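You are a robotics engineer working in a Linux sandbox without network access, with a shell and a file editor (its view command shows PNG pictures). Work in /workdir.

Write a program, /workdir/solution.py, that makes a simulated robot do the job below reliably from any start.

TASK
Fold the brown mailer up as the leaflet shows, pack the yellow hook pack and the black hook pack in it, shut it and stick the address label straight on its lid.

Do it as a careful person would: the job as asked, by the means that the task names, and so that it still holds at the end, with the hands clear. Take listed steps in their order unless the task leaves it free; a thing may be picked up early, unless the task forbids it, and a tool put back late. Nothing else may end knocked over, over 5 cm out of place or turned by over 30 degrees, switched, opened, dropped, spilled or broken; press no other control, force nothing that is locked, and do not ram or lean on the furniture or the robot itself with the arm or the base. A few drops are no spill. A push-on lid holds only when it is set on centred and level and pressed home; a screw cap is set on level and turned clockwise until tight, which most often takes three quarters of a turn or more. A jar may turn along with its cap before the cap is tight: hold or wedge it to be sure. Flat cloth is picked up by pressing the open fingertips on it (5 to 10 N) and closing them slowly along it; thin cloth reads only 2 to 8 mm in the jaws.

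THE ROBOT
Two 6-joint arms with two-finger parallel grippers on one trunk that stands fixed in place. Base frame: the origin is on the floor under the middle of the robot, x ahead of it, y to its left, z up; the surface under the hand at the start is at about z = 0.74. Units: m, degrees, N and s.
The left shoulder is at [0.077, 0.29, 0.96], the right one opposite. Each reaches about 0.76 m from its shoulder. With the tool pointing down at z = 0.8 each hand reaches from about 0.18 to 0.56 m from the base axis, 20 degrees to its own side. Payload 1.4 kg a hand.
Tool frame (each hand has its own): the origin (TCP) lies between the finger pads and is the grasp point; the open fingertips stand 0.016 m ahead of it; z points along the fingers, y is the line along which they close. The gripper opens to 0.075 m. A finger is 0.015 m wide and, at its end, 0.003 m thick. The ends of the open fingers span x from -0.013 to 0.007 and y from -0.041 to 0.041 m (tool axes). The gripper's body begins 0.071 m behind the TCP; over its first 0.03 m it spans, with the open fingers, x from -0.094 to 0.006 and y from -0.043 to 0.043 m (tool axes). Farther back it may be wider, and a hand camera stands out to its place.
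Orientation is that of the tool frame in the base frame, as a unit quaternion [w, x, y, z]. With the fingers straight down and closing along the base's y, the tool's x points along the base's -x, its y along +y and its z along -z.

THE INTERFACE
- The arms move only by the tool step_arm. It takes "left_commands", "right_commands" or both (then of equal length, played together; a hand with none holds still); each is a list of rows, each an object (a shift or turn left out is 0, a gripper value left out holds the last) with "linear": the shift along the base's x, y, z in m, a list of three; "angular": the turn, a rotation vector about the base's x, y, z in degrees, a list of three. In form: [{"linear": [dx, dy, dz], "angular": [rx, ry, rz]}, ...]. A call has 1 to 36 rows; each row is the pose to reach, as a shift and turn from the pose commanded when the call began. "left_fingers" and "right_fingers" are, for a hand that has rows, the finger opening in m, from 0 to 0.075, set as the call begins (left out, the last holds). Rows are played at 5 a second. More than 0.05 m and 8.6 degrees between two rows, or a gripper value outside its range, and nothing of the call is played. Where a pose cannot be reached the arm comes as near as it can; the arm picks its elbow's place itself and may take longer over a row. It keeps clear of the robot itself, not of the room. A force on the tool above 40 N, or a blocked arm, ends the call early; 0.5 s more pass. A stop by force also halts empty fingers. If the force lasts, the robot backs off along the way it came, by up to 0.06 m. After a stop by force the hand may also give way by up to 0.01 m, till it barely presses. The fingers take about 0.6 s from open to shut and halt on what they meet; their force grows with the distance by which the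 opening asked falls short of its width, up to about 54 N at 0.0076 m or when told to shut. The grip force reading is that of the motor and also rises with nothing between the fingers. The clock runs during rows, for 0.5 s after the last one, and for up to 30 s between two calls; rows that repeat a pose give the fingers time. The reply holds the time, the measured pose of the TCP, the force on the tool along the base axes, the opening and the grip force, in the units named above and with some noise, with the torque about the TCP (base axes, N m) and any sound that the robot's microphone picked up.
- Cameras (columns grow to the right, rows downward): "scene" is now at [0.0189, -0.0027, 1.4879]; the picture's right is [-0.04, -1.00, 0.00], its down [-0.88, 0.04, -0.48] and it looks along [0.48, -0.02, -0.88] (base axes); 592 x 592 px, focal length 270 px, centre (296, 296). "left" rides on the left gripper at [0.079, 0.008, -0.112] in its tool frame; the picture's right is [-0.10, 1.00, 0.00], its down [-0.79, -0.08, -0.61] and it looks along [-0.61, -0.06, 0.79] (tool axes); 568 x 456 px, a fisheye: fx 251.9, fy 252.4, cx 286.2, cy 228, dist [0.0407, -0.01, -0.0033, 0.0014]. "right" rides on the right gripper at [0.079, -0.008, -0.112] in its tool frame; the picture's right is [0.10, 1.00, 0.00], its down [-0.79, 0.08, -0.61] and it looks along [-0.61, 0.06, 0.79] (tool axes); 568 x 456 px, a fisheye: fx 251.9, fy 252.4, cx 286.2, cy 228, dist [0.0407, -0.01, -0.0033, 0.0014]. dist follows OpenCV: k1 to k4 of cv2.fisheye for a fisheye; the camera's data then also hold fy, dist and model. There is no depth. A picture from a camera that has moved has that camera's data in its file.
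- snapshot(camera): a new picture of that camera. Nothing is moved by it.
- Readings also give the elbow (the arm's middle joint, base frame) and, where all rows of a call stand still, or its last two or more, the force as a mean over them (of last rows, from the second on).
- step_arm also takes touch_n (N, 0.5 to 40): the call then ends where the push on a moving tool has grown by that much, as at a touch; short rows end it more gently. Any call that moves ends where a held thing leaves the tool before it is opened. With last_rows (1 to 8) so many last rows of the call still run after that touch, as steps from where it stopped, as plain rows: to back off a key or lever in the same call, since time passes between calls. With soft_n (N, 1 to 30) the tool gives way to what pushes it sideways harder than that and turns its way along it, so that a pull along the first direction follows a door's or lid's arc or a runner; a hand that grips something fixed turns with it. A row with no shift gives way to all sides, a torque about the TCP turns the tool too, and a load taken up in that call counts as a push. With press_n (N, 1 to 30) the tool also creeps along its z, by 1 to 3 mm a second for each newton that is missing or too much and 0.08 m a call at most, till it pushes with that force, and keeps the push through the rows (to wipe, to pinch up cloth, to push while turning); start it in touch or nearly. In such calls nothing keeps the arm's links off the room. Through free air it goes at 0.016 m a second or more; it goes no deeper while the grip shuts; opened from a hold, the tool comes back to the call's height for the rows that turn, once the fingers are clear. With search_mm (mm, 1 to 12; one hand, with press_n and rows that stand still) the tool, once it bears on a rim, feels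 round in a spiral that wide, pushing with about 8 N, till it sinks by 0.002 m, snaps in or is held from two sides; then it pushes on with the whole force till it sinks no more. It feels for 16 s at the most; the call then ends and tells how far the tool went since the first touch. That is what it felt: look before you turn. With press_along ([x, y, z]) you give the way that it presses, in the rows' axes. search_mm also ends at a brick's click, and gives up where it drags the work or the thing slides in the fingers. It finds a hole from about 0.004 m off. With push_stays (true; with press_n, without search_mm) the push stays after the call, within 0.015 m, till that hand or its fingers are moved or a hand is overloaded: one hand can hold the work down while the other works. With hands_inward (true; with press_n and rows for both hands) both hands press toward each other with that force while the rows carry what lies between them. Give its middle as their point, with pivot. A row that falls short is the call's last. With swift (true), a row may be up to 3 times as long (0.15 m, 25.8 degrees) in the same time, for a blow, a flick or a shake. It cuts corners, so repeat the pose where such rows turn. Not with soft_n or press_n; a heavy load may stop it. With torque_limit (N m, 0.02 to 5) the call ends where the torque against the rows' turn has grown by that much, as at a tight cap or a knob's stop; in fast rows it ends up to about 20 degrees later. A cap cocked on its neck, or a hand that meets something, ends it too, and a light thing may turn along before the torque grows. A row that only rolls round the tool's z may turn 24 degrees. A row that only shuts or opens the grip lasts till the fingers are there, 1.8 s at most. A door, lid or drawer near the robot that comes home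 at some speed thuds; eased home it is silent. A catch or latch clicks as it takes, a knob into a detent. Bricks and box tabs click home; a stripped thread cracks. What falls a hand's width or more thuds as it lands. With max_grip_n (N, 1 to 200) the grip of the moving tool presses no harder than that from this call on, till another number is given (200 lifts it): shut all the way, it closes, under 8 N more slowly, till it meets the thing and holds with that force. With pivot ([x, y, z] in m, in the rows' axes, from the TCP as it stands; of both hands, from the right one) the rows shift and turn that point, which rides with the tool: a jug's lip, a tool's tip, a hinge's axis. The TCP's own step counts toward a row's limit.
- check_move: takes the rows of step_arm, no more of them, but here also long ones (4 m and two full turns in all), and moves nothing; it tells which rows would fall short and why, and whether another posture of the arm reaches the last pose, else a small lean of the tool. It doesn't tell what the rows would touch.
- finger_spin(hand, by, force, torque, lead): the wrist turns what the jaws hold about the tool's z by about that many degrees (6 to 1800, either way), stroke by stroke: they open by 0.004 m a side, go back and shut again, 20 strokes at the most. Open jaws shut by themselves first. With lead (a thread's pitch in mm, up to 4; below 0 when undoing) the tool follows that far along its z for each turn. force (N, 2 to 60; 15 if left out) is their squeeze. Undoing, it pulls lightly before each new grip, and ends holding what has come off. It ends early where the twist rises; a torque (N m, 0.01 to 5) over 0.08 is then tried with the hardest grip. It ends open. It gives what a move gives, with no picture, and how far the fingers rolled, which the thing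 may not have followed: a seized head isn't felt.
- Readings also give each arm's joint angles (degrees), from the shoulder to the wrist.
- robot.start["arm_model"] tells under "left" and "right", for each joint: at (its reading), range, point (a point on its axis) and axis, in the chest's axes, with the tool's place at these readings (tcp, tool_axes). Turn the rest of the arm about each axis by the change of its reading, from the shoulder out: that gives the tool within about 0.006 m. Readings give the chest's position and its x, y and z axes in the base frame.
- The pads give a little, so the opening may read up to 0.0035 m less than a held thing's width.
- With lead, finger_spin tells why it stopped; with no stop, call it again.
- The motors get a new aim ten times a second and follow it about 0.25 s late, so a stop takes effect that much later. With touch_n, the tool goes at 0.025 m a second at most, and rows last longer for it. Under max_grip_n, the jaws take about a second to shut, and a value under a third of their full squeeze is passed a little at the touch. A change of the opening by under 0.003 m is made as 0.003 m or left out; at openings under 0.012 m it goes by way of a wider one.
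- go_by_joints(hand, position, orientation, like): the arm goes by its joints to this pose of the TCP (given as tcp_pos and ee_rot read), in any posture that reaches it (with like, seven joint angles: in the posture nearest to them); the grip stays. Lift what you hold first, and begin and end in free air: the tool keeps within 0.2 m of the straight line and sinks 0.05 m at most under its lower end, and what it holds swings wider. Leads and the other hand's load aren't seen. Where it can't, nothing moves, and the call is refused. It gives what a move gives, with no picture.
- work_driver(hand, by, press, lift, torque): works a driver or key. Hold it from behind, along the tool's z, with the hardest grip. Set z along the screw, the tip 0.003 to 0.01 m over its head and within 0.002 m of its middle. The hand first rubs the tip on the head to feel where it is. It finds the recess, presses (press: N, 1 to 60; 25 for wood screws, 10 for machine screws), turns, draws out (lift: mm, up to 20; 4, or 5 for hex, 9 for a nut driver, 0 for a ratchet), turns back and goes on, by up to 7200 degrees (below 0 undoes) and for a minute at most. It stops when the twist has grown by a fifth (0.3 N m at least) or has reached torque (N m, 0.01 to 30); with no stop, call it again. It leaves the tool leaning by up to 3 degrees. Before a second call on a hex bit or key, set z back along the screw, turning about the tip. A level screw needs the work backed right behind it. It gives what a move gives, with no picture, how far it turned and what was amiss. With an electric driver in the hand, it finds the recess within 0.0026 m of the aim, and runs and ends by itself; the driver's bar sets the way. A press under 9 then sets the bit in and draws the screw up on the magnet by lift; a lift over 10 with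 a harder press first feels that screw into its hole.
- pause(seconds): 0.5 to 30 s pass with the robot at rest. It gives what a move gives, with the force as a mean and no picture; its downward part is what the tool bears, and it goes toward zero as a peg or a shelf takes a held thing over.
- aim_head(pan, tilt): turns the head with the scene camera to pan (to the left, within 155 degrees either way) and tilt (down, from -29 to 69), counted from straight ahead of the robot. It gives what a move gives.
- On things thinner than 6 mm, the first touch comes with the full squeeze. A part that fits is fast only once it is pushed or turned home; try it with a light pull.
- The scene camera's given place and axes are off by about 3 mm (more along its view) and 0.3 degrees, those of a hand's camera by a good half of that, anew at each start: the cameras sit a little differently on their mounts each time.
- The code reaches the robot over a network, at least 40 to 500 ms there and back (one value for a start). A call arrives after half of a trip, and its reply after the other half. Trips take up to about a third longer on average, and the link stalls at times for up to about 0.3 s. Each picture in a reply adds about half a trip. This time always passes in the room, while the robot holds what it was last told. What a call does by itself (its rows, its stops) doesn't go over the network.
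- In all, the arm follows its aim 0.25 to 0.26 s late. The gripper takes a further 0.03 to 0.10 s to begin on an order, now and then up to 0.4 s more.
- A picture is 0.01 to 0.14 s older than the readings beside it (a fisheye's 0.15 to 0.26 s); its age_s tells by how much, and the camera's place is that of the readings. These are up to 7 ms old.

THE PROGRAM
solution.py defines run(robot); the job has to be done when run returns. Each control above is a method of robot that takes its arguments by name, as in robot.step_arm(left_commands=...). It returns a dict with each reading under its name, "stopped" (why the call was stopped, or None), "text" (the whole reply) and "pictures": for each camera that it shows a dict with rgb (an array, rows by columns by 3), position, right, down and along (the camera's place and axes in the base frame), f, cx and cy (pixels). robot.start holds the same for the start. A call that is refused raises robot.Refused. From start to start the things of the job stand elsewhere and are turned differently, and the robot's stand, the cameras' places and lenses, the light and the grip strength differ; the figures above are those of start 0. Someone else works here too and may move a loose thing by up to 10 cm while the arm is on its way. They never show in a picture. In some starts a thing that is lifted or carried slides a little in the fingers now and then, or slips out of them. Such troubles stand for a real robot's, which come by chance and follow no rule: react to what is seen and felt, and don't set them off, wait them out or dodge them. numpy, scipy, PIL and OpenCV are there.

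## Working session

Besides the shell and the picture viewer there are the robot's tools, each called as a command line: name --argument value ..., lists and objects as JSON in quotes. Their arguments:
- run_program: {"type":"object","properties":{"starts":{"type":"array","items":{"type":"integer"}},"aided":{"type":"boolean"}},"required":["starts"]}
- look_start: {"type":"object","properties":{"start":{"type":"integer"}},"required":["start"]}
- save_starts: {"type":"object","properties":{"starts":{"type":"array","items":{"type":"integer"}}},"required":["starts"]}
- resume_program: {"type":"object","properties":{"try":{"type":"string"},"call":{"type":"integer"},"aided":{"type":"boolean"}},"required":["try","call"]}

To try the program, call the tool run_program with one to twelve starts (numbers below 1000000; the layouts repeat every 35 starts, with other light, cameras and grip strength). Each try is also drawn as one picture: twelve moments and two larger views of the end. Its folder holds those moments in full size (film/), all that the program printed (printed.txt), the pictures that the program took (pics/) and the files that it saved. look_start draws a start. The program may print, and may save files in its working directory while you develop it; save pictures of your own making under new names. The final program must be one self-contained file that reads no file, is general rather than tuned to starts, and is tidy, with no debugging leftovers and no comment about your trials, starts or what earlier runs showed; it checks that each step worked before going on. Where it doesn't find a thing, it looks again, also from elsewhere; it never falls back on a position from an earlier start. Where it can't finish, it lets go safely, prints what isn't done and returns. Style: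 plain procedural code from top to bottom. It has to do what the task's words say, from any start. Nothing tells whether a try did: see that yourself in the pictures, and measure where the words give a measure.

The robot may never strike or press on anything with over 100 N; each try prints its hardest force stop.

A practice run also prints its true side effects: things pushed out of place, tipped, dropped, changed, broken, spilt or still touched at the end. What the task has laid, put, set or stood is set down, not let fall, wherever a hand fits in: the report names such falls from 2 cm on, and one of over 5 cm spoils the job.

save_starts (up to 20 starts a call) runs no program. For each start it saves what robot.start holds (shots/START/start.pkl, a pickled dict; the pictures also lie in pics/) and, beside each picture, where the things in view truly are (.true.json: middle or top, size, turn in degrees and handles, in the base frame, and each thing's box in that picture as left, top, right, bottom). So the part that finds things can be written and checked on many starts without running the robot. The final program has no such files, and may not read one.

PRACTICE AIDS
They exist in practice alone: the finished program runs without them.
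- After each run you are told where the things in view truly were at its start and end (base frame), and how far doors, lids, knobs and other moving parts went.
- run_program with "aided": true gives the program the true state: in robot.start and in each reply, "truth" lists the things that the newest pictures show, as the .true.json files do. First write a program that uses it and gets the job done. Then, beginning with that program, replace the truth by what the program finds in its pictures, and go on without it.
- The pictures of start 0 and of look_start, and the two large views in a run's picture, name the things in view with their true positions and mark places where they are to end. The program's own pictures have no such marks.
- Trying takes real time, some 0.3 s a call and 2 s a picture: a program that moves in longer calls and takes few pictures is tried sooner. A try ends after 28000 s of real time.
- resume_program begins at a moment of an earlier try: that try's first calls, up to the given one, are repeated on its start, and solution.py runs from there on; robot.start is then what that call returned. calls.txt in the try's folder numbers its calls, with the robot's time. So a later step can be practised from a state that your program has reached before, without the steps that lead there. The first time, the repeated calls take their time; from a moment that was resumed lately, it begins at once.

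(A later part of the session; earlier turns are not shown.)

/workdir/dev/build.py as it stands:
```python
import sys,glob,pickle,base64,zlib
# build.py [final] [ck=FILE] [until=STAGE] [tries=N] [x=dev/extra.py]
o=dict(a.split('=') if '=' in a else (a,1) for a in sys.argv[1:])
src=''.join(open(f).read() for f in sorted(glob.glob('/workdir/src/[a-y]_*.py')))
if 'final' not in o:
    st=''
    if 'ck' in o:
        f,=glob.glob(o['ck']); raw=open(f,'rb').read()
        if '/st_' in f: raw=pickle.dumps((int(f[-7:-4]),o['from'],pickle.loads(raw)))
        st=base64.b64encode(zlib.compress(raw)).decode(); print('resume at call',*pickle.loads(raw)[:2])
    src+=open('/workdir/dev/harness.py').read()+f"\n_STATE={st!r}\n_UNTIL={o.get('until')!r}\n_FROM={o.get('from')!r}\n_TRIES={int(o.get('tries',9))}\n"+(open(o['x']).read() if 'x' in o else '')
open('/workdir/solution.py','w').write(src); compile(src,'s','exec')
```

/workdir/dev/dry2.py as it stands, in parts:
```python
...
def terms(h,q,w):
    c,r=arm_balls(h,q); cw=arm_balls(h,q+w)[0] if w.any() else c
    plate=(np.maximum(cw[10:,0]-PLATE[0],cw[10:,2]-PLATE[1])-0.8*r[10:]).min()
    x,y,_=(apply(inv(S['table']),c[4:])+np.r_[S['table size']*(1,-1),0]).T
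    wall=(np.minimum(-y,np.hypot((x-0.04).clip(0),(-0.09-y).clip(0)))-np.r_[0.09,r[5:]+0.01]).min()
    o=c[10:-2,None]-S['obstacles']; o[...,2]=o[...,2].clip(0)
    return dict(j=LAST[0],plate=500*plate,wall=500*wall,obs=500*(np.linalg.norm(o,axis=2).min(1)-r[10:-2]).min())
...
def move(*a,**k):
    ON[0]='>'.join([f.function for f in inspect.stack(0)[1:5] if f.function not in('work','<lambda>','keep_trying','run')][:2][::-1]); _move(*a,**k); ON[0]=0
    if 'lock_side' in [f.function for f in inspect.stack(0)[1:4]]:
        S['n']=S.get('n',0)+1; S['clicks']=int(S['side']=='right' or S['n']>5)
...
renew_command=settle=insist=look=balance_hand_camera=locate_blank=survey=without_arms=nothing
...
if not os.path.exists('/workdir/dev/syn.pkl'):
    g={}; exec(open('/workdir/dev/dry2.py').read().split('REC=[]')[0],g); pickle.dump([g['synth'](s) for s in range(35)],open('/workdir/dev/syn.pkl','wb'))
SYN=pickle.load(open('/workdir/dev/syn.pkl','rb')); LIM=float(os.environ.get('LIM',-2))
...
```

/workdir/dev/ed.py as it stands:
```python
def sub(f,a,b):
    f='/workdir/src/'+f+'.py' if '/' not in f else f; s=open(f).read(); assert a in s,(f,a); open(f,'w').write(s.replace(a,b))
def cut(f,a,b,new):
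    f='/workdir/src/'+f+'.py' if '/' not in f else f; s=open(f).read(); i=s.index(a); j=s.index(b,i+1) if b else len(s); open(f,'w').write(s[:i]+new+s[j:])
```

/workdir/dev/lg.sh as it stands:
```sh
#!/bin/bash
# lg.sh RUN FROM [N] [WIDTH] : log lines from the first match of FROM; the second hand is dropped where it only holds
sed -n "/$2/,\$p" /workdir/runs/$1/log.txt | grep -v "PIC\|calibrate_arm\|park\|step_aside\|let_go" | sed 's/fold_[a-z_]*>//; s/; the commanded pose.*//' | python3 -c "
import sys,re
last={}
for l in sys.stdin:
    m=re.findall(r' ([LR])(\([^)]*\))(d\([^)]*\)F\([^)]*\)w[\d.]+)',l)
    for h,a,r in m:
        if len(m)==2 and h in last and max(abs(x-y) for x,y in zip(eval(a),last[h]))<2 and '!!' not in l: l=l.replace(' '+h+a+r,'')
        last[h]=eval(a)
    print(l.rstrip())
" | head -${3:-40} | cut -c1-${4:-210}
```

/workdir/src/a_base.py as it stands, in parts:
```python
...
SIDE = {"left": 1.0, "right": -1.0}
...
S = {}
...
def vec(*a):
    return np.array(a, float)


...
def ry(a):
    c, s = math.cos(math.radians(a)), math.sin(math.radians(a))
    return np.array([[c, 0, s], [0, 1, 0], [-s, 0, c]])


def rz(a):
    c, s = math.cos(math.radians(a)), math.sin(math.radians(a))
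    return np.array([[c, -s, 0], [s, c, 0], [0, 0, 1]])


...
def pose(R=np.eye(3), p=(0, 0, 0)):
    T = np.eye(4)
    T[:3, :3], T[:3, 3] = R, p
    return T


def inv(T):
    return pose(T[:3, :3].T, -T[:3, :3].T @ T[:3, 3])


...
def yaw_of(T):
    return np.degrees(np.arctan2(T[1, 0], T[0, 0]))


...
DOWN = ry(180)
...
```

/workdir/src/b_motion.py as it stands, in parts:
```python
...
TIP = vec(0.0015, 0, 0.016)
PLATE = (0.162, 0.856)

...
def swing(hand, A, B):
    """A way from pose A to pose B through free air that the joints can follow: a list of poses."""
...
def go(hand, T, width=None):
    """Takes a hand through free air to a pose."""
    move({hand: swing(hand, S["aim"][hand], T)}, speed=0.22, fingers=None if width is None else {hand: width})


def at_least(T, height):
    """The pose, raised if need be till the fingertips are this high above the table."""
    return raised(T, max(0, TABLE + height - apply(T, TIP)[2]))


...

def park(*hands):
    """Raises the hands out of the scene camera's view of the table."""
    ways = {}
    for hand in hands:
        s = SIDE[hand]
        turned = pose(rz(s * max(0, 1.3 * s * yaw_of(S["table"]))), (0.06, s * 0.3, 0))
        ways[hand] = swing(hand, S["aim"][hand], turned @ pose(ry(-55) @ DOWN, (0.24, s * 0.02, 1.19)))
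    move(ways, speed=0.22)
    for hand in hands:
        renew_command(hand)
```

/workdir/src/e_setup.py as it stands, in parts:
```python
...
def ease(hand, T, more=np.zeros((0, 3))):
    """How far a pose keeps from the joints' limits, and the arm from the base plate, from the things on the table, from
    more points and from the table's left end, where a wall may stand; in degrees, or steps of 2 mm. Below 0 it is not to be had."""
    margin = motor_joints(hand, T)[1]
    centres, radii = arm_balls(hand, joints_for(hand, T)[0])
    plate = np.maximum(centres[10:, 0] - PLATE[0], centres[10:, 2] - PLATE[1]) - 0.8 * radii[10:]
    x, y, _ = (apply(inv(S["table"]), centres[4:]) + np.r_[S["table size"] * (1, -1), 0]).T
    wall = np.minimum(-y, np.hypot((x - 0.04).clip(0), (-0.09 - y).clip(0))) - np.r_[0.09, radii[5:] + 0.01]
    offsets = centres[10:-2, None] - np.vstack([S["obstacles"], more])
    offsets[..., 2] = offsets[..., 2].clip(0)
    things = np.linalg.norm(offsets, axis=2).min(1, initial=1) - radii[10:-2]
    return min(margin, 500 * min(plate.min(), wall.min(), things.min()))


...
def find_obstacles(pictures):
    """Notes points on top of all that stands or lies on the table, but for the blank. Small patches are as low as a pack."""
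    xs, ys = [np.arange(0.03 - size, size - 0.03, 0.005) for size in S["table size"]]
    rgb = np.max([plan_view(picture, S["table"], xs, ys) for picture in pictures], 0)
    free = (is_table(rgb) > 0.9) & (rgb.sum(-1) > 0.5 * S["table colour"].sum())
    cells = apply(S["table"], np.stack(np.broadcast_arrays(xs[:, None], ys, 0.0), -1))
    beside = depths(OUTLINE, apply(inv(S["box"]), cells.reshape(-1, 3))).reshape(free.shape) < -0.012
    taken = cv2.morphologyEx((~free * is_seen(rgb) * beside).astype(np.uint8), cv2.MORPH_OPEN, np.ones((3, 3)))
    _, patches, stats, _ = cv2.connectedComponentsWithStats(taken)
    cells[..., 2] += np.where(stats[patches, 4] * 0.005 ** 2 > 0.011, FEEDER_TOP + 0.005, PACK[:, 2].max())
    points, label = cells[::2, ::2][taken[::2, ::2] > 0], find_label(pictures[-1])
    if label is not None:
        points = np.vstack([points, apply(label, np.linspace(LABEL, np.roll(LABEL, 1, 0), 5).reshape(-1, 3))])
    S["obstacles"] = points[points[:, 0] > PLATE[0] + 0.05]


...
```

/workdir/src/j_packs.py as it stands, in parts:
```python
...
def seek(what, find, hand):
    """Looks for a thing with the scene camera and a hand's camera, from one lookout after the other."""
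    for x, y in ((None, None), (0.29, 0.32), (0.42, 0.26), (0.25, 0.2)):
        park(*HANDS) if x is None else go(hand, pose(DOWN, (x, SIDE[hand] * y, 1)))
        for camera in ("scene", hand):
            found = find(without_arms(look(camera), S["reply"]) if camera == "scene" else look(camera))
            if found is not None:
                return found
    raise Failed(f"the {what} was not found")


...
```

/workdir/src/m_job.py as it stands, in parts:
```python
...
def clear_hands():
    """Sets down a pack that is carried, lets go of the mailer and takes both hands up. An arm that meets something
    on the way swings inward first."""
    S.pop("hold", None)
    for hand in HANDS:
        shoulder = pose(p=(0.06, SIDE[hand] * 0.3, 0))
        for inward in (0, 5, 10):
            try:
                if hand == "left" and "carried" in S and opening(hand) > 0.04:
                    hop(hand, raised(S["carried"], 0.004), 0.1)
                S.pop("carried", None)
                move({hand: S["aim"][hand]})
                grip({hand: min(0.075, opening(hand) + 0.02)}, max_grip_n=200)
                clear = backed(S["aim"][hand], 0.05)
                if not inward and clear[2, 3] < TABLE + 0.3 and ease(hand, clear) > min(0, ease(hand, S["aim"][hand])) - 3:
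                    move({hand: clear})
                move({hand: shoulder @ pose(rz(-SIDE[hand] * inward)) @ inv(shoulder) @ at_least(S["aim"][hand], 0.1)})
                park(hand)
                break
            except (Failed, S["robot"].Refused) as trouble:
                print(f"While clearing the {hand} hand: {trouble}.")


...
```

```bash
cd /workdir; cat > /tmp/e.py <<'E'
exec(open('dev/ed.py').read())
sub('b_motion','PLATE = (0.162, 0.856)','PLATE = vec(0.162, 0.46, 0.856)')
sub('c_camera','PLATE[1]','PLATE[2]')
sub('e_setup','plate = np.maximum(centres[10:, 0] - PLATE[0], centres[10:, 2] - PLATE[1]) - 0.8 * radii[10:]','plate = (centres[10:] * (1, SIDE[hand], 1) - PLATE).max(1) - 0.8 * radii[10:]')
sub('e_setup','points[points[:, 0] > PLATE[0] + 0.05]','points[(np.abs(points) - PLATE)[:, :2].max(1) > 0.05]')
sub('dev/dry2.py','(np.maximum(cw[10:,0]-PLATE[0],cw[10:,2]-PLATE[1])-0.8*r[10:]).min()','((cw[10:]*(1,SIDE[h],1)-PLATE).max(1)-0.8*r[10:]).min()')
cut('b_motion','def park(',None,'''def swung(hand, T, angle):
    """A pose turned to the left about the hand's shoulder."""
    shoulder = pose(p=(0.06, SIDE[hand] * 0.3, 0))
    return shoulder @ pose(rz(angle)) @ inv(shoulder) @ T


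def park(*hands):
    """Raises the hands out of the scene camera's view of the table."""
    parked = lambda hand, s: swung(hand, pose(ry(-55) @ DOWN, (0.3, s * 0.32, 1.19)), s * max(0, 1.3 * s * yaw_of(S["table"])))
    move({hand: swing(hand, S["aim"][hand], parked(hand, SIDE[hand])) for hand in hands}, speed=0.22)
    for hand in hands:
        renew_command(hand)
''')
sub('m_job','''        shoulder = pose(p=(0.06, SIDE[hand] * 0.3, 0))
''','')
sub('m_job','shoulder @ pose(rz(-SIDE[hand] * inward)) @ inv(shoulder) @ at_least(S["aim"][hand], 0.1)','swung(hand, at_least(S["aim"][hand], 0.1), -SIDE[hand] * inward)')
sub('j_packs','go(hand, pose(DOWN, (x, SIDE[hand] * y, 1)))','go(hand, swung(hand, pose(DOWN, (x, SIDE[hand] * y, 1)), yaw_of(S["table"])))')
E
python3 /tmp/e.py; export OMP_NUM_THREADS=1 OPENBLAS_NUM_THREADS=1; LIM=-3 python3 dev/dry2.py 4 15 27 9; python3 dev/build.py
```

```text
4 r d(38,27,4)(44,9,17)(41,14,7)(39,16,9)(41,15,1)
    -14 j r stick_label:one>stick_label (291, -24, 75)
    -5 j l wing_left:crease_wing>hop (75, 147, 144)
15 r dd(36,29,6)(37,20,6)(41,16,8)(39,17,10)(40,17,4)
    -14 j r front_wall:fold_front_wall>raise_front_wall (-54, -27, 51)
    -12 j r side_left:right_back_wall>leave_lid (88, -58, 79)
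    -4 j l wing_left:crease_wing>hop (75, 147, 144)
    -4 j l back_wall:raise_back_wall>leave_lid (83, 149, 81)
27 r d(40,33,-3)(41,21,17)(41,21,7)(35,26,12)turn(42,21,6)
    -63 j r front_wall:fold_front_wall>raise_front_wall (-74, -82, 43)
    -40 j r shut_lid:one>shut_lid (52, -7, 55)
    -27 j r side_left:right_back_wall>leave_lid (71, -65, 79)
    -23 j l side_left:right_back_wall>leave_lid (75, 145, 79)
    -22 j r stick_label:one>stick_label (-34, -31, 75)
    -19 j r back_wall:fold_back_wall>lift_lid (-72, -38, 59)
    -10 j l wing_left:crease_wing>hop (75, 147, 144)
9 r d(43,2,-3)(39,1,-5)(38,2,4)(38,5,-5)turndraw(40,2,-3)
    -20 wall l pack_yellow:seek>park (-17, 309, 228)
```

```bash
cd /workdir; python3 dev/build.py tries=2
```

```text
(no output)
```

run_program --starts '[1,3,7,9,26,31]' --aided true

```text
start 1: the program ran to its end; ended at 826 s after 467 calls; force stops 0; side effects: none; picture: runs/100_start1/film.png
truly, at the start (base frame, m): brown mailer middle [0.445, 0.027, 0.741], turned -107.0 degrees; hook pack middle [0.612, 0.18, 0.749], turned -153.0 degrees; brown mailer inside top [0.448, 0.026, 0.743], turned -107.0 degrees; hook pack middle [0.561, 0.351, 0.749], turned -29.0 degrees; address label middle [0.652, -0.274, 0.815], turned -115.0 degrees; brown mailer right front ear middle [0.331, -0.054, 0.741], turned to -0.0 degrees (shut 90.0, open 0.0); brown mailer right inner wall middle [0.391, -0.151, 0.741], turned to 0.0 degrees (shut 90.0, open 0.0); brown mailer right wall top middle [0.4, -0.119, 0.741], turned to 0.0 degrees (shut 90.0, open 0.0); brown mailer right outer wall middle [0.41, -0.087, 0.741], turned to -0.0 degrees (shut 90.0, open 0.0); brown mailer left front ear middle [0.394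, 0.157, 0.741], turned to -0.0 degrees (shut 90.0, open 0.0); brown mailer front wall middle [0.362, 0.052, 0.741], turned to 0.0 degrees (shut 90.0, open 0.0); brown mailer right back ear middle [0.495, -0.103, 0.741], turned to 0.0 degrees (shut 90.0, open 0.0); brown mailer left outer wall middle [0.479, 0.141, 0.741], turned to -0.0 degrees (shut 90.0, open 0.0); brown mailer left wall top middle [0.489, 0.173, 0.741], turned to 0.0 degrees (shut 90.0, open 0.0); brown mailer left inner wall middle [0.499, 0.205, 0.741], turned to 0.0 degrees (shut 90.0, open 0.0); brown mailer back wall middle [0.528, 0.002, 0.741], turned to -0.0 degrees (shut 90.0, open 0.0)
truly, at the end (base frame, m): brown mailer inside top [0.412, 0.0, 0.743], turned -99.0 degrees; address label middle [0.406, -0.017, 0.802], turned -98.0 degrees; door lever middle [0.189, 0.464, 1.021], turned to -0.0 degrees (shut 0.0, open 40.0)
truly, parts that move: brown mailer right front ear turns from 90 (shut) to 0 (open) degrees: -0 at the start, -0 to 167.8 on the way, 89.5 at the end; brown mailer right inner wall turns from 90 (shut) to 0 (open) degrees: 0 at the start, 0 to 104.6 on the way, 85.8 at the end; brown mailer right wall top turns from 90 (shut) to 0 (open) degrees: 0 at the start, -0.3 to 98 on the way, 93.5 at the end; brown mailer right outer wall turns from 90 (shut) to 0 (open) degrees: -0 at the start, -0 to 90.4 on the way, 89.6 at the end; brown mailer left front ear turns from 90 (shut) to 0 (open) degrees: -0 at the start, -0 to 171.8 on the way, 89.5 at the end; brown mailer front wall turns from 90 (shut) to 0 (open) degrees: 0 at the start, 0 to 95.6 on the way, 89.3 at the end; brown mailer right back ear turns from 90 (shut) to 0 (open) degrees: 0 at the start,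 -18.6 to 165.7 on the way, 89.5 at the end; brown mailer left outer wall turns from 90 (shut) to 0 (open) degrees: -0 at the start, -1 to 90.4 on the way, 89.5 at the end
[246] put_in_pack_black F=90 B=89 lfe=90 lbe=90 lo=90 lt=89 li=91 lw=13 rw=1
Setback: the black pack was not caught.
[382] shut_lid F=90 Lid=69 T=103 lo=90 lt=89 ro=90 rt=94 ri=86 lw=96 rw=96
Setback: the lid did not stay shut.
calls 467 t=826

start 3: the program ran to its end; ended at 375 s after 184 calls; force stops 0; side effects: sample box front is still touched; sample box left inner is still touched; picture: runs/100_start3/film.png
truly, at the start (base frame, m): brown mailer middle [0.372, 0.139, 0.741], turned -87.0 degrees; hook pack middle [0.673, 0.357, 0.749], turned -72.0 degrees; brown mailer inside top [0.376, 0.14, 0.743], turned -87.0 degrees; hook pack middle [0.563, 0.449, 0.749], turned 26.0 degrees; address label middle [0.433, -0.264, 0.815], turned -69.0 degrees; brown mailer left wall top middle [0.365, 0.292, 0.741], turned to 0.0 degrees (shut 90.0, open 0.0); brown mailer right front ear middle [0.291, 0.026, 0.741], turned to -0.0 degrees (shut 90.0, open 0.0); brown mailer left inner wall middle [0.363, 0.325, 0.741], turned to 0.0 degrees (shut 90.0, open 0.0); brown mailer left outer wall middle [0.366, 0.258, 0.741], turned to -0.0 degrees (shut 90.0, open 0.0); brown mailer left front ear middle [0.281, 0.245, 0.741], turned to -0.0 degrees (shut 90.0, open 0.0); brown mailer right wall top middle [0.379, -0.013, 0.741], turned to 0.0 degrees (shut 90.0, open 0.0); brown mailer right inner wall middle [0.381, -0.047, 0.741], turned to 0.0 degrees (shut 90.0, open 0.0); brown mailer right outer wall middle [0.377, 0.02, 0.741], turned to -0.0 degrees (shut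 90.0, open 0.0); brown mailer left back ear middle [0.452, 0.253, 0.741], turned to 0.0 degrees (shut 90.0, open 0.0); brown mailer front wall middle [0.285, 0.135, 0.741], turned to -0.0 degrees (shut 90.0, open 0.0); brown mailer right back ear middle [0.463, 0.034, 0.741], turned to 0.0 degrees (shut 90.0, open 0.0)
truly, at the end (base frame, m): brown mailer middle [0.433, 0.096, 0.741], turned -85.0 degrees; hook pack middle [0.673, 0.357, 0.749], turned -72.0 degrees; brown mailer inside top [0.437, 0.096, 0.743], turned -85.0 degrees; hook pack middle [0.563, 0.449, 0.749], turned 26.0 degrees; address label middle [0.433, -0.264, 0.815], turned -69.0 degrees; brown mailer left back ear middle [0.48, 0.185, 0.78], turned to 89.7 degrees (shut 90.0, open 0.0); brown mailer left wall top middle [0.425, 0.186, 0.806], turned to 26.1 degrees (shut 90.0, open 0.0); brown mailer front wall middle [0.375, 0.09, 0.772], turned to 87.0 degrees (shut 90.0, open 0.0); brown mailer left inner wall middle [0.428, 0.155, 0.813], turned to 58.7 degrees (shut 90.0, open 0.0); brown mailer right front ear middle [0.396, -0.016, 0.771], turned to 24.9 degrees (shut 90.0, open 0.0); brown mailer left outer wall middle [0.425, 0.185, 0.772], turned to 86.7 degrees (shut 90.0, open 0.0); brown mailer left lid wing middle [0.549, 0.206, 0.836], turned to 9.0 degrees (shut 90.0, open 0.0); brown mailer left front ear middle [0.393, 0.177, 0.772], turned to 89.1 degrees (shut 90.0, open 0.0); brown mailer right outer wall middle [0.444, -0.023, 0.742], turned to 0.3 degrees (shut 90.0, open 0.0); brown mailer back wall middle [0.508, 0.102, 0.766], turned to 52.3 degrees (shut 90.0, open 0.0); brown mailer lid middle [0.561, 0.107, 0.833], turned to -0.7 degrees (shut 90.0, open 0.0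)
truly, parts that move: brown mailer left wall top turns from 90 (shut) to 0 (open) degrees: 0 at the start, 0 to 45 on the way, 26.1 at the end; brown mailer right front ear turns from 90 (shut) to 0 (open) degrees: -0 at the start, -0 to 47.9 on the way, 24.9 at the end; brown mailer left inner wall turns from 90 (shut) to 0 (open) degrees: 0 at the start, -0.1 to 80.9 on the way, 58.7 at the end; brown mailer left outer wall turns from 90 (shut) to 0 (open) degrees: -0 at the start, -0.5 to 91.3 on the way, 86.7 at the end; brown mailer left front ear turns from 90 (shut) to 0 (open) degrees: -0 at the start, -0 to 166.6 on the way, 89.1 at the end; brown mailer right wall top turns from 90 (shut) to 0 (open) degrees: 0 at the start, -0.5 to 4.8 on the way, 1.1 at the end; brown mailer right inner wall turns from 90 (shut) to 0 (open) degrees: 0 at the start, 0 to 0.8 on the way, 0.7 at the end; brown mailer right outer wall turns from 90 (shut) to 0 (open) degrees: -0 at the start, -0.2 to 4.7 on the way, 0.3 at the end
[153] fold_side_left F=87 B=47 lfe=90 rfe=25 lbe=94 lo=90 lt=25 li=31 rt=1 lw=9
Setback: the left side wall did not roll over.
[183] fold_side_left F=87 B=52 Lid=-1 lfe=89 rfe=25 lbe=90 lo=87 lt=26 li=59 lw=9
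Failed('the left side wall did not roll over')
calls 184 t=375 F=87 B=52 Lid=-1 lfe=89 rfe=25 lbe=90 lo=87 lt=26 li=59 lw=9

start 7: the program ran to its end; ended at 378 s after 170 calls; force stops 0; side effects: sample box front is still touched; picture: runs/100_start7/film.png
truly, at the start (base frame, m): brown mailer middle [0.339, 0.011, 0.741], turned -110.0 degrees; hook pack middle [0.362, 0.328, 0.749], turned -90.0 degrees; brown mailer inside top [0.343, 0.009, 0.743], turned -110.0 degrees; hook pack middle [0.536, 0.249, 0.749], turned -139.0 degrees; address label middle [0.555, -0.267, 0.815], turned -111.0 degrees; brown mailer left inner wall middle [0.401, 0.186, 0.741], turned to 0.0 degrees (shut 90.0, open 0.0); brown mailer left wall top middle [0.39, 0.155, 0.741], turned to 0.0 degrees (shut 90.0, open 0.0); brown mailer left front ear middle [0.295, 0.143, 0.741], turned to -0.0 degrees (shut 90.0, open 0.0); brown mailer left outer wall middle [0.379, 0.123, 0.741], turned to -0.0 degrees (shut 90.0, open 0.0); brown mailer right outer wall middle [0.299, -0.101, 0.741], turned to -0.0 degrees (shut 90.0, open 0.0); brown mailer right wall top middle [0.287, -0.133, 0.741], turned to 0.0 degrees (shut 90.0, open 0.0); brown mailer right inner wall middle [0.276, -0.165, 0.741], turned to 0.0 degrees (shut 90.0, open 0.0); brown mailer right back ear middle [0.383, -0.122, 0.741], turned to 0.0 degrees (shut 90.0, open 0.0); brown mailer right front ear middle [0.221, -0.064, 0.741], turned to -0.0 degrees (shut 90.0, open 0.0); brown mailer left back ear middle [0.456, 0.085, 0.741], turned to 0.0 degrees (shut 90.0, open 0.0); brown mailer back wall middle [0.421, -0.019, 0.741], turned to -0.0 degrees (shut 90.0, open 0.0)
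truly, at the end (base frame, m): brown mailer middle [0.401, 0.059, 0.743], turned -88.0 degrees; hook pack middle [0.362, 0.328, 0.749], turned -90.0 degrees; brown mailer inside top [0.405, 0.059, 0.745], turned -88.0 degrees; hook pack middle [0.536, 0.249, 0.749], turned -139.0 degrees; address label middle [0.555, -0.267, 0.815], turned -111.0 degrees; brown mailer front wall middle [0.342, 0.057, 0.774], turned to 85.7 degrees (shut 90.0, open 0.0); brown mailer right front ear middle [0.345, -0.053, 0.772], turned to -0.0 degrees (shut 90.0, open 0.0); brown mailer right outer wall middle [0.404, -0.06, 0.742], turned to 0.8 degrees (shut 90.0, open 0.0); brown mailer left inner wall middle [0.396, 0.245, 0.746], turned to 0.1 degrees (shut 90.0, open 0.0); brown mailer right wall top middle [0.405, -0.094, 0.742], turned to -0.2 degrees (shut 90.0, open 0.0); brown mailer left wall top middle [0.397, 0.212, 0.746], turned to 0.1 degrees (shut 90.0, open 0.0); brown mailer back wall middle [0.462, 0.06, 0.773], turned to 81.1 degrees (shut 90.0, open 0.0); brown mailer right back ear middle [0.468, -0.049, 0.77], turned to -5.9 degrees (shut 90.0, open 0.0); brown mailer left front ear middle [0.365, 0.14, 0.776], turned to 96.5 degrees (shut 90.0, open 0.0); brown mailer right inner wall middle [0.406, -0.127, 0.742], turned to 0.2 degrees (shut 90.0, open 0.0); brown mailer left outer wall middle [0.398, 0.178, 0.745], turned to 0.4 degrees (shut 90.0, open 0.0)
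truly, parts that move: brown mailer left inner wall turns from 90 (shut) to 0 (open) degrees: 0 at the start, 0 to 0.1 on the way, 0.1 at the end; brown mailer left wall top turns from 90 (shut) to 0 (open) degrees: 0 at the start, 0 to 0.2 on the way, 0.1 at the end; brown mailer left front ear turns from 90 (shut) to 0 (open) degrees: -0 at the start, -0 to 172 on the way, 96.5 at the end; brown mailer left outer wall turns from 90 (shut) to 0 (open) degrees: -0 at the start, -0.6 to 1.1 on the way, 0.4 at the end; brown mailer right outer wall turns from 90 (shut) to 0 (open) degrees: -0 at the start, -0.1 to 2.3 on the way, 0.8 at the end; brown mailer right wall top turns from 90 (shut) to 0 (open) degrees: 0 at the start, -0.3 to 0.2 on the way, -0.2 at the end; brown mailer right inner wall turns from 90 (shut) to 0 (open) degrees: 0 at the start, 0 to 0.6 on the way, 0.2 at the end; brown mailer right back ear turns from 90 (shut) to 0 (open) degrees: 0 at the start, -17.6 to 0.3 on the way, -5.9 at the end
[140] fold_side_left F=85 B=81 Lid=1 lfe=92 rbe=-6 ro=1
Setback: a move was cut short: stopped in row 10 (left hand): the arm was blocked; the commanded pose is now the measured one.
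[169] fold_side_left F=86 B=81 lfe=96 rbe=-6 ro=1
Failed('a move was cut short: stopped in row 10 (left hand): the arm was blocked; the commanded pose is now the measured one')
calls 170 t=378 F=86 B=81 lfe=96 rbe=-6 ro=1

start 9: the program ran to its end; ended at 962 s after 436 calls; force stops 0; side effects: sample box on the floor; hook pack yellow on the floor; picture: runs/100_start9/film.png
truly, at the start (base frame, m): brown mailer middle [0.455, -0.007, 0.741], turned -69.0 degrees; hook pack middle [0.431, 0.382, 0.749], turned -49.0 degrees; brown mailer inside top [0.459, -0.005, 0.743], turned -69.0 degrees; hook pack middle [0.652, 0.26, 0.749], turned -69.0 degrees; address label middle [0.483, -0.344, 0.815], turned -80.0 degrees; brown mailer front wall middle [0.374, -0.038, 0.741], turned to 0.0 degrees (shut 90.0, open 0.0); brown mailer right front ear middle [0.416, -0.14, 0.741], turned to -0.0 degrees (shut 90.0, open 0.0); brown mailer left inner wall middle [0.387, 0.167, 0.741], turned to 0.0 degrees (shut 90.0, open 0.0); brown mailer left front ear middle [0.335, 0.064, 0.741], turned to -0.0 degrees (shut 90.0, open 0.0); brown mailer left wall top middle [0.399, 0.136, 0.741], turned to 0.0 degrees (shut 90.0, open 0.0); brown mailer left outer wall middle [0.412, 0.104, 0.741], turned to -0.0 degrees (shut 90.0, open 0.0); brown mailer right outer wall middle [0.499, -0.117, 0.741], turned to -0.0 degrees (shut 90.0, open 0.0); brown mailer right wall top middle [0.511, -0.149, 0.741], turned to 0.0 degrees (shut 90.0, open 0.0); brown mailer right inner wall middle [0.523, -0.18, 0.741], turned to 0.0 degrees (shut 90.0, open 0.0); brown mailer left back ear middle [0.495, 0.127, 0.741], turned to 0.0 degrees (shut 90.0,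 open 0.0); brown mailer back wall middle [0.536, 0.025, 0.741], turned to -0.0 degrees (shut 90.0, open 0.0)
truly, at the end (base frame, m): brown mailer middle [0.304, 0.11, 0.058], turned -125.0 degrees; hook pack middle [0.612, 0.063, 0.009], turned -29.0 degrees; brown mailer inside top [0.305, 0.109, 0.054], turned -125.0 degrees; hook pack middle [0.435, 0.08, 0.038], turned -114.0 degrees; address label middle [0.483, -0.344, 0.815], turned -80.0 degrees; door lever middle [0.189, 0.464, 1.021], turned to -0.0 degrees (shut 0.0, open 40.0)
truly, parts that move: brown mailer front wall turns from 90 (shut) to 0 (open) degrees: 0 at the start, 0 to 95.7 on the way, 89.9 at the end; brown mailer right front ear turns from 90 (shut) to 0 (open) degrees: -0 at the start, -0 to 159 on the way, 89.5 at the end; brown mailer left inner wall turns from 90 (shut) to 0 (open) degrees: 0 at the start, -0.1 to 110.7 on the way, 87 at the end; brown mailer left front ear turns from 90 (shut) to 0 (open) degrees: -0 at the start, -0 to 172 on the way, 89.5 at the end; brown mailer left wall top turns from 90 (shut) to 0 (open) degrees: 0 at the start, 0 to 93.6 on the way, 92.3 at the end; brown mailer left outer wall turns from 90 (shut) to 0 (open) degrees: -0 at the start, -0.5 to 90.5 on the way, 89.6 at the end; brown mailer right outer wall turns from 90 (shut) to 0 (open) degrees: -0 at the start, -0 to 90.4 on the way, 89.6 at the end; brown mailer right wall top turns from 90 (shut) to 0 (open) degrees: 0 at the start, -0.4 to 98.1 on the way, 92.7 at the end
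[396] shut_lid 
Setback: the lid did not stay shut.
Setback: the mailer was not found again.
Setback: the mailer was not found again.
Setback: the mailer was not found again.
Giving up. Not done: shut the lid, stick the label on.
calls 436 t=962

start 26: the program ran to its end; ended at 229 s after 100 calls; force stops 0; side effects: sample box is still touched; picture: runs/100_start26/film.png
truly, at the start (base frame, m): brown mailer middle [0.315, 0.178, 0.741], turned -107.0 degrees; hook pack middle [0.556, 0.42, 0.749], turned 167.0 degrees; brown mailer inside top [0.319, 0.177, 0.743], turned -107.0 degrees; hook pack middle [0.528, 0.318, 0.749], turned -173.0 degrees; address label middle [0.538, -0.2, 0.815], turned -118.0 degrees; brown mailer right inner wall middle [0.261, 0.0, 0.741], turned to 0.0 degrees (shut 90.0, open 0.0); brown mailer right wall top middle [0.271, 0.032, 0.741], turned to 0.0 degrees (shut 90.0, open 0.0); brown mailer right outer wall middle [0.28, 0.064, 0.741], turned to -0.0 degrees (shut 90.0, open 0.0); brown mailer right back ear middle [0.365, 0.048, 0.741], turned to 0.0 degrees (shut 90.0, open 0.0); brown mailer right front ear middle [0.201, 0.098, 0.741], turned to -0.0 degrees (shut 90.0, open 0.0); brown mailer right lid wing middle [0.452, 0.032, 0.741], turned to 0.0 degrees (shut 90.0, open 0.0); brown mailer back wall middle [0.398, 0.152, 0.741], turned to -0.0 degrees (shut 90.0, open 0.0); brown mailer left front ear middle [0.265, 0.308, 0.741], turned to -0.0 degrees (shut 90.0, open 0.0); brown mailer front wall middle [0.232, 0.203, 0.741], turned to 0.0 degrees (shut 90.0, open 0.0); brown mailer left outer wall middle [0.35, 0.292, 0.741], turned to -0.0 degrees (shut 90.0, open 0.0);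 brown mailer left wall top middle [0.359, 0.324, 0.741], turned to 0.0 degrees (shut 90.0, open 0.0)
truly, at the end (base frame, m): brown mailer middle [0.332, 0.096, 0.741], turned -80.0 degrees; hook pack middle [0.556, 0.42, 0.749], turned 167.0 degrees; brown mailer inside top [0.336, 0.097, 0.743], turned -80.0 degrees; hook pack middle [0.528, 0.318, 0.749], turned -173.0 degrees; address label middle [0.538, -0.2, 0.815], turned -118.0 degrees; brown mailer back wall middle [0.418, 0.111, 0.741], turned to 0.0 degrees (shut 90.0, open 0.0); brown mailer left back ear middle [0.397, 0.219, 0.742], turned to 0.0 degrees (shut 90.0, open 0.0); brown mailer front wall middle [0.248, 0.082, 0.751], turned to 18.5 degrees (shut 90.0, open 0.0); brown mailer left outer wall middle [0.311, 0.214, 0.742], turned to 0.0 degrees (shut 90.0, open 0.0); brown mailer right front ear middle [0.271, -0.024, 0.761], turned to 25.2 degrees (shut 90.0, open 0.0); brown mailer left wall top middle [0.305, 0.247, 0.742], turned to 0.1 degrees (shut 90.0, open 0.0); brown mailer lid middle [0.502, 0.126, 0.742], turned to 0.0 degrees (shut 90.0, open 0.0); brown mailer left lid wing middle [0.485, 0.224, 0.742], turned to 0.0 degrees (shut 90.0, open 0.0); brown mailer left front ear middle [0.23, 0.19, 0.751], turned to 0.0 degrees (shut 90.0, open 0.0); brown mailer left inner wall middle [0.299, 0.28, 0.742], turned to -0.0 degrees (shut 90.0, open 0.0); brown mailer right outer wall middle [0.352, -0.021, 0.742], turned to 0.0 degrees (shut 90.0, open 0.0)
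truly, parts that move: brown mailer right inner wall turns from 90 (shut) to 0 (open) degrees: 0 at the start, 0 to 0 on the way, -0 at the end; brown mailer right wall top turns from 90 (shut) to 0 (open) degrees: 0 at the start, 0 to 0.1 on the way, 0.1 at the end; brown mailer right outer wall turns from 90 (shut) to 0 (open) degrees: -0 at the start, -0 to -0 on the way, 0 at the end; brown mailer right back ear turns from 90 (shut) to 0 (open) degrees: 0 at the start, 0 to 0 on the way, 0 at the end; brown mailer right front ear turns from 90 (shut) to 0 (open) degrees: -0 at the start, -0 to 48.8 on the way, 25.2 at the end; brown mailer right lid wing turns from 90 (shut) to 0 (open) degrees: 0 at the start, 0 to 0 on the way, 0 at the end; brown mailer back wall turns from 90 (shut) to 0 (open) degrees: -0 at the start, -0 to -0 on the way, 0 at the end; brown mailer left front ear turns from 90 (shut) to 0 (open) degrees: -0 at the start, -0 to -0 on the way, 0 at the end
[83] fold_front_wall F=18 rfe=25
Setback: a move was cut short: the pose is out of reach.
[99] fold_front_wall F=18 rfe=25
Failed('a move was cut short: the pose is out of reach')
calls 100 t=229 F=18 rfe=25

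start 31: the program ran to its end; ended at 570 s after 281 calls; force stops 0; side effects: none; picture: runs/100_start31/film.png
truly, at the start (base frame, m): brown mailer middle [0.286, 0.006, 0.741], turned -82.0 degrees; hook pack middle [0.355, 0.332, 0.749], turned 17.0 degrees; brown mailer inside top [0.29, 0.006, 0.743], turned -82.0 degrees; hook pack middle [0.572, 0.168, 0.749], turned 81.0 degrees; address label middle [0.501, -0.338, 0.815], turned -86.0 degrees; brown mailer right outer wall middle [0.303, -0.112, 0.741], turned to -0.0 degrees (shut 90.0, open 0.0); brown mailer right wall top middle [0.308, -0.146, 0.741], turned to 0.0 degrees (shut 90.0, open 0.0); brown mailer right back ear middle [0.386, -0.091, 0.741], turned to 0.0 degrees (shut 90.0, open 0.0); brown mailer left back ear middle [0.355, 0.127, 0.741], turned to 0.0 degrees (shut 90.0, open 0.0); brown mailer left inner wall middle [0.259, 0.19, 0.741], turned to 0.0 degrees (shut 90.0, open 0.0); brown mailer right inner wall middle [0.313, -0.178, 0.741], turned to 0.0 degrees (shut 90.0, open 0.0); brown mailer left wall top middle [0.264, 0.157, 0.741], turned to 0.0 degrees (shut 90.0, open 0.0); brown mailer right front ear middle [0.217, -0.115, 0.741], turned to -0.0 degrees (shut 90.0, open 0.0); brown mailer left outer wall middle [0.269, 0.124, 0.741], turned to -0.0 degrees (shut 90.0, open 0.0); brown mailer back wall middle [0.372, 0.018, 0.741], turned to -0.0 degrees (shut 90.0, open 0.0); brown mailer left lid wing middle [0.443, 0.129, 0.741], turned to 0.0 degrees (shut 90.0, open 0.0)
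truly, at the end (base frame, m): brown mailer middle [0.394, 0.069, 0.741], turned -91.0 degrees; hook pack middle [0.401, 0.034, 0.752], turned -1.0 degrees; brown mailer inside top [0.398, 0.069, 0.743], turned -91.0 degrees; hook pack middle [0.568, 0.253, 0.749], turned 82.0 degrees; address label middle [0.501, -0.338, 0.815], turned -86.0 degrees; brown mailer left back ear middle [0.427, 0.154, 0.771], turned to 89.5 degrees (shut 90.0, open 0.0); brown mailer back wall middle [0.451, 0.068, 0.772], turned to 90.0 degrees (shut 90.0, open 0.0); brown mailer left lid wing middle [0.446, 0.167, 0.858], turned to 12.0 degrees (shut 90.0, open 0.0); brown mailer left outer wall middle [0.395, 0.157, 0.772], turned to 89.5 degrees (shut 90.0, open 0.0); brown mailer left inner wall middle [0.395, 0.15, 0.773], turned to 90.2 degrees (shut 90.0, open 0.0); brown mailer left wall top middle [0.395, 0.154, 0.803], turned to 89.1 degrees (shut 90.0, open 0.0); brown mailer lid middle [0.449, 0.068, 0.857], turned to 1.2 degrees (shut 90.0, open 0.0); leaflet middle [0.733, 0.017, 0.873], turned -91.0 degrees; brown mailer tuck flap middle [0.447, 0.068, 0.939], turned to 0.6 degrees (shut 90.0, open 0.0); brown mailer front wall middle [0.338, 0.07, 0.772], turned to 90.7 degrees (shut 90.0, open 0.0); brown mailer right lid wing middle [0.448, -0.031, 0.858], turned to 0.7 degrees (shut 90.0, open 0.0)
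truly, parts that move: brown mailer right outer wall turns from 90 (shut) to 0 (open) degrees: -0 at the start, -0.2 to 90.4 on the way, 89.6 at the end; brown mailer right wall top turns from 90 (shut) to 0 (open) degrees: 0 at the start, -0.3 to 97.9 on the way, 91.8 at the end; brown mailer right back ear turns from 90 (shut) to 0 (open) degrees: 0 at the start, -16.7 to 167.8 on the way, 89.5 at the end; brown mailer left back ear turns from 90 (shut) to 0 (open) degrees: 0 at the start, -16.7 to 170.9 on the way, 89.5 at the end; brown mailer left inner wall turns from 90 (shut) to 0 (open) degrees: 0 at the start, 0 to 112.7 on the way, 90.2 at the end; brown mailer right inner wall turns from 90 (shut) to 0 (open) degrees: 0 at the start, -0.1 to 110.4 on the way, 87.5 at the end; brown mailer left wall top turns from 90 (shut) to 0 (open) degrees: 0 at the start, 0 to 89.5 on the way, 89.1 at the end; brown mailer right front ear turns from 90 (shut) to 0 (open) degrees: -0 at the start, -0 to 166.5 on the way, 89.5 at the end
[250] put_in_pack_black B=90 Lid=1 lfe=90 lbe=90 rbe=90 lo=90 lt=89 li=90 lw=12
Setback: the left arm cannot reach its pose.
While clearing the left hand: the left arm cannot reach its pose.
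While clearing the left hand: the left arm cannot reach its pose.
While clearing the left hand: the left arm cannot reach its pose.
[280] put_in_pack_black B=90 Lid=1 lfe=90 lbe=90 rbe=90 lo=90 lt=89 li=90 lw=12
Failed('the black pack was not caught')
calls 281 t=569 B=90 Lid=1 lfe=90 lbe=90 rbe=90 lo=90 lt=89 li=90 lw=12
```

```bash
cd /workdir; dev/lg.sh 100_start9 "===== fold_flap" 75 190 | grep -v "^time\|^left_\|^right_"
```

```text
===== fold_flap t=778 F=89 B=89 Lid=-1 lfe=90 lo=90 lt=92 li=87 ro=90 rt=93 lw=98 rw=98
   track 0.90 box+4,-0,+0 lid -1/-999 at [391.9  13.6] -3
326 pinch>hop L(-59,71,74)d(-3,2,-3)F(-3,1,1)w40.2 |  box+4,-0,+0
327 pinch_front_wall>pinch L(-58,42,33)d(0,0,-2)F(1,-0,1)w40.2 |  box+4,-0,+0
328 pinch>grip L(-58,42,33)d(-0,1,-3)F(-2,1,0)w2.2 |  box+2,-0,+1 t1
329 take_hold>hold_front_wall L(-58,42,33)d(0,-1,-2)F(-1,2,5)w2.2 |  box+2,-0,+1 t1
330 take_hold>hold_front_wall L(-58,42,35)d(-6,2,-4)F(-3,1,0)w2.2 R(0,-210,130)d(0,-0,1)F(-1,-0,0)w53.7 |  box-5,-0,+1
331 take_hold>hold_front_wall L(-58,42,33)d(0,-3,0)F(4,-4,4)w2.2 |  box-1,-1,+1 t1
   track 0.92 box+3,-1,-1 t1 lid 0/-1 at [389.2  12.7] -2
333 pinch>hop R(55,-49,233)d(1,-1,-4)F(5,2,3)w59.7 |  box+3,-1,-1 t1
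334 pinch R(55,-20,192)d(-0,-2,-1)F(0,-1,2)w59.7 |  box+3,-1,-1 t1
335 pinch>grip R(55,-20,192)d(-2,-2,-2)F(-1,0,1)w2.2 | Lid=-2 box+3,-1,-1 t1
336 fold_flap L(-52,45,33)d(-0,-2,-0)F(2,-2,4)w2.2 R(89,-20,166)d(-2,-2,-1)F(-1,-1,3)w1.9 | B=85 Lid=-18 T=95 box+4,+0,-0
337 fold_flap R(40,-20,184)d(-1,-2,-2)F(-2,1,0)w1.9 | B=91 Lid=-3 T=57 box+3,+0,-0 t2
338 fold_flap |  box+3,+0,-0 t2
339 fold_flap R(-1,-54,211)d(1,-1,1)F(4,2,0)w40.0 | T=55 box+3,+0,-0 t2
340 release L(-52,45,33)d(-3,0,-3)F(3,-1,-1)w2.2 |  box+3,+0,-0 t1
341 release>grip L(-52,45,33)d(-3,-1,-1)F(2,-1,-3)w40.2 | T=51 box+3,+0,-0
342 release L(-53,79,83)d(-1,2,-1)F(1,-1,-3)w40.2 |  box+3,+0,-0
   track 0.92 box+4,-1,+0 lid -3/-999 flap 57/-999 at [388.3  14.2] -2
===== shut_lid t=821 lfe=90 rfe=90 rbe=90 lo=90 lt=92 li=87 ro=90 rt=93 ri=87 lw=98 rw=98
345 shut_lid>go R(83,-105,115)d(1,-0,0)F(-4,-0,2)w0.0 |  box+4,-1,+0
346 shut_lid R(59,10,54)d(-2,-2,-4)F(3,0,-2)w0.0 |  box-1,-0,-1
   track 0.93 box+2,+1,+1 at [384.6  13.2] -4
348 shut_lid>hop L(56,10,215)d(-5,1,-0)F(-8,5,-3)w43.2 | Lid=-6 box+2,-4,-2
349 shut_lid>tuck_flap L(49,10,194)d(-9,2,4)F(3,-3,4)w43.2 | T=72 box+1,-4,-2
350 shut_lid>tuck_flap L(55,9,191)d(-6,2,-3)F(-5,1,-2)w43.2 | T=51 box+2,-4,-3
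351 shut_lid>tuck_flap L(55,8,195)d(-4,1,-3)F(-8,5,-3)w43.2 | T=47 box+2,-4,-3
352 shut_lid>tuck_flap L(21,9,183)d(2,-1,2)F(5,-3,1)w43.2 | Lid=-0 T=50 box-2,-4,-2
353 shut_lid>tuck_flap L(17,10,181)d(4,-1,4)F(5,-2,2)w43.2 |  box-3,-3,-2
354 shut_lid>tuck_flap L(14,11,179)d(5,-2,5)F(5,-3,4)w43.2 |  box-3,-3,-2
355 shut_lid>tuck_flap L(-9,12,158)d(13,-3,19)F(4,-1,7)w43.2 | Lid=8 T=62 box-3,-3,-2
356 shut_lid>tuck_flap L(-15,13,150)d(16,-5,26)F(4,1,10)w43.2 |  box-3,-3,-2
357 shut_lid>tuck_flap L(-18,14,150)d(18,-6,25)F(2,-0,8)w43.2 |  box-3,-3,-2
358 shut_lid>tuck_flap L(-25,15,136)d(26,-8,37)F(1,2,11)w43.2 | T=67 box-3,-3,-2
359 shut_lid>tuck_flap L(-26,17,136)d(27,-9,37)F(-0,2,11)w43.2 |  box-3,-3,-2
360 shut_lid>tuck_flap L(-26,19,136)d(27,-11,37)F(-1,0,13)w43.2 |  box-3,-3,-2
361 shut_lid>tuck_flap L(-26,21,128)d(35,-14,42)F(0,1,11)w43.5 | Lid=5 T=79 box-3,-4,-2 t1
362 shut_lid>tuck_flap L(-26,21,128)d(36,-14,42)F(0,0,12)w43.5 |  box-3,-4,-2
363 shut_lid>tuck_flap L(-26,21,128)d(36,-14,42)F(-2,1,10)w43.5 |  box-3,-4,-2
364 shut_lid>tuck_flap L(-25,21,121)d(45,-16,48)F(1,1,11)w43.5 | T=86 box-2,-4,-2 t4
365 shut_lid>tuck_flap L(-25,21,121)d(45,-16,47)F(1,2,11)w43.5 |  box-2,-4,-2 t4
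366 shut_lid>tuck_flap L(-25,21,121)d(45,-16,47)F(1,2,11)w43.5 |  box-2,-4,-2 t4
367 shut_lid>tuck_flap L(-24,21,112)d(57,-17,53)F(-5,5,14)w43.5 | Lid=-4 T=97 box-2,-4,-2 t3
368 shut_lid>tuck_flap L(-24,21,112)d(58,-17,53)F(-1,2,13)w43.5 |  box-5,-4,-2 t3
369 shut_lid>tuck_flap L(-24,21,112)d(57,-17,53)F(-2,4,12)w43.5 |  box-6,-4,-2 t3
370 shut_lid>tuck_flap L(-25,21,103)d(62,-18,60)F(2,2,12)w43.5 | Lid=-7 T=103 box-6,-4,-2 t2
371 shut_lid>tuck_flap L(-25,21,103)d(61,-17,60)F(-4,3,11)w43.5 |  box-7,-4,-2 t3
372 shut_lid>tuck_flap L(-25,21,103)d(61,-17,59)F(-3,2,13)w43.5 |  box-8,-4,-2 t3
373 shut_lid>tuck_flap L(-29,21,94)d(64,-18,65)F(-0,4,10)w42.1 | T=107 box-8,-4,-2 t4
374 shut_lid>tuck_flap L(-29,21,94)d(63,-18,65)F(-3,5,10)w42.1 |  box-9,-4,-2 t4
375 shut_lid>tuck_flap L(-29,21,94)d(63,-18,65)F(-3,4,10)w42.1 |  box-9,-4,-2 t4
376 shut_lid>tuck_flap L(-33,21,88)d(65,-19,69)F(3,3,10)w42.1 | Lid=-1 T=109 box-8,-4,-2 t6
377 shut_lid>tuck_flap L(-33,21,88)d(65,-19,69)F(2,2,10)w42.1 |  box-8,-4,-2 t6
378 shut_lid>tuck_flap L(-33,21,88)d(65,-19,69)F(2,2,10)w42.1 |  box-8,-4,-2 t6
379 shut_lid>tuck_flap L(-35,21,82)d(64,-20,73)F(3,2,10)w42.1 |  box-8,-4,-2 t5
380 shut_lid>tuck_flap L(-35,21,82)d(64,-20,73)F(3,2,10)w42.1 |  box-8,-4,-2 t5
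381 shut_lid>tuck_flap L(-35,21,82)d(64,-20,73)F(0,3,10)w42.1 |  box-9,-4,-2 t5
382 shut_lid>tuck_flap L(-37,21,77)d(62,-20,77)F(1,1,10)w42.1 | T=113 box-9,-4,-2 t4
383 shut_lid>tuck_flap L(-37,21,77)d(62,-20,76)F(1,1,9)w42.1 |  box-9,-5,-2 t4
384 shut_lid>tuck_flap L(-37,21,77)d(62,-20,76)F(1,2,10)w42.1 |  box-9,-5,-2 t4
385 shut_lid>tuck_flap L(-40,21,71)d(60,-20,79)F(1,4,12)w42.1 | T=116 box-8,-5,-2 t2
386 shut_lid>tuck_flap L(-40,21,71)d(60,-20,78)F(-0,3,13)w42.1 |  box-8,-5,-2 t2
387 shut_lid>tuck_flap L(-40,21,71)d(60,-20,78)F(-0,3,13)w42.1 |  box-8,-5,-2 t2
388 shut_lid L(-40,10,71)d(-5,5,-7)F(-5,3,0)w40.8 |  box-92,+75,-28 t103 !! heard: thud, thud
389 shut_lid L(-40,10,68)d(-13,13,-19)F(-0,0,1)w40.8 R(81,14,54)d(0,-2,-2)F(-4,-1,1)w0.0 |  box-92,+91,-31 t90
390 shut_lid L(-40,10,76)d(0,1,-0)F(3,-2,-3)w40.8 |  box-92,+91,-31 t90
391 shut_lid>grip L(-40,10,76)d(-0,1,-0)F(-1,0,-1)w74.8 |  box-92,+91,-31 t90
392 shut_lid L(-40,10,158)d(-2,2,-2)F(-3,2,-3)w74.8 R(84,-57,91)d(-0,-2,-3)F(5,1,-3)w0.0 |  box-92,+91,-31 t90
   track 0.42 box-589,+185,-30 t90 lid -3/-999 flap 52/-999 at [ 874.2 -127.2] -5
FAILED Failed('the lid did not stay shut')
397 clear_hands L(-500,306,130)d(-0,1,0)F(3,0,0)w74.8 |  box-589,+185,-30 t90
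398 clear_hands>grip L(-500,306,130)d(-0,1,0)F(3,-0,-0)w74.8 |  box-589,+185,-30 t90
399 clear_hands L(-512,319,177)d(-2,1,-2)F(0,-1,-1)w74.8 |  box-589,+185,-30 t90
400 clear_hands L(-512,319,177)d(-2,1,-2)F(-0,-0,-1)w74.8 |  box-589,+185,-30 t90
```

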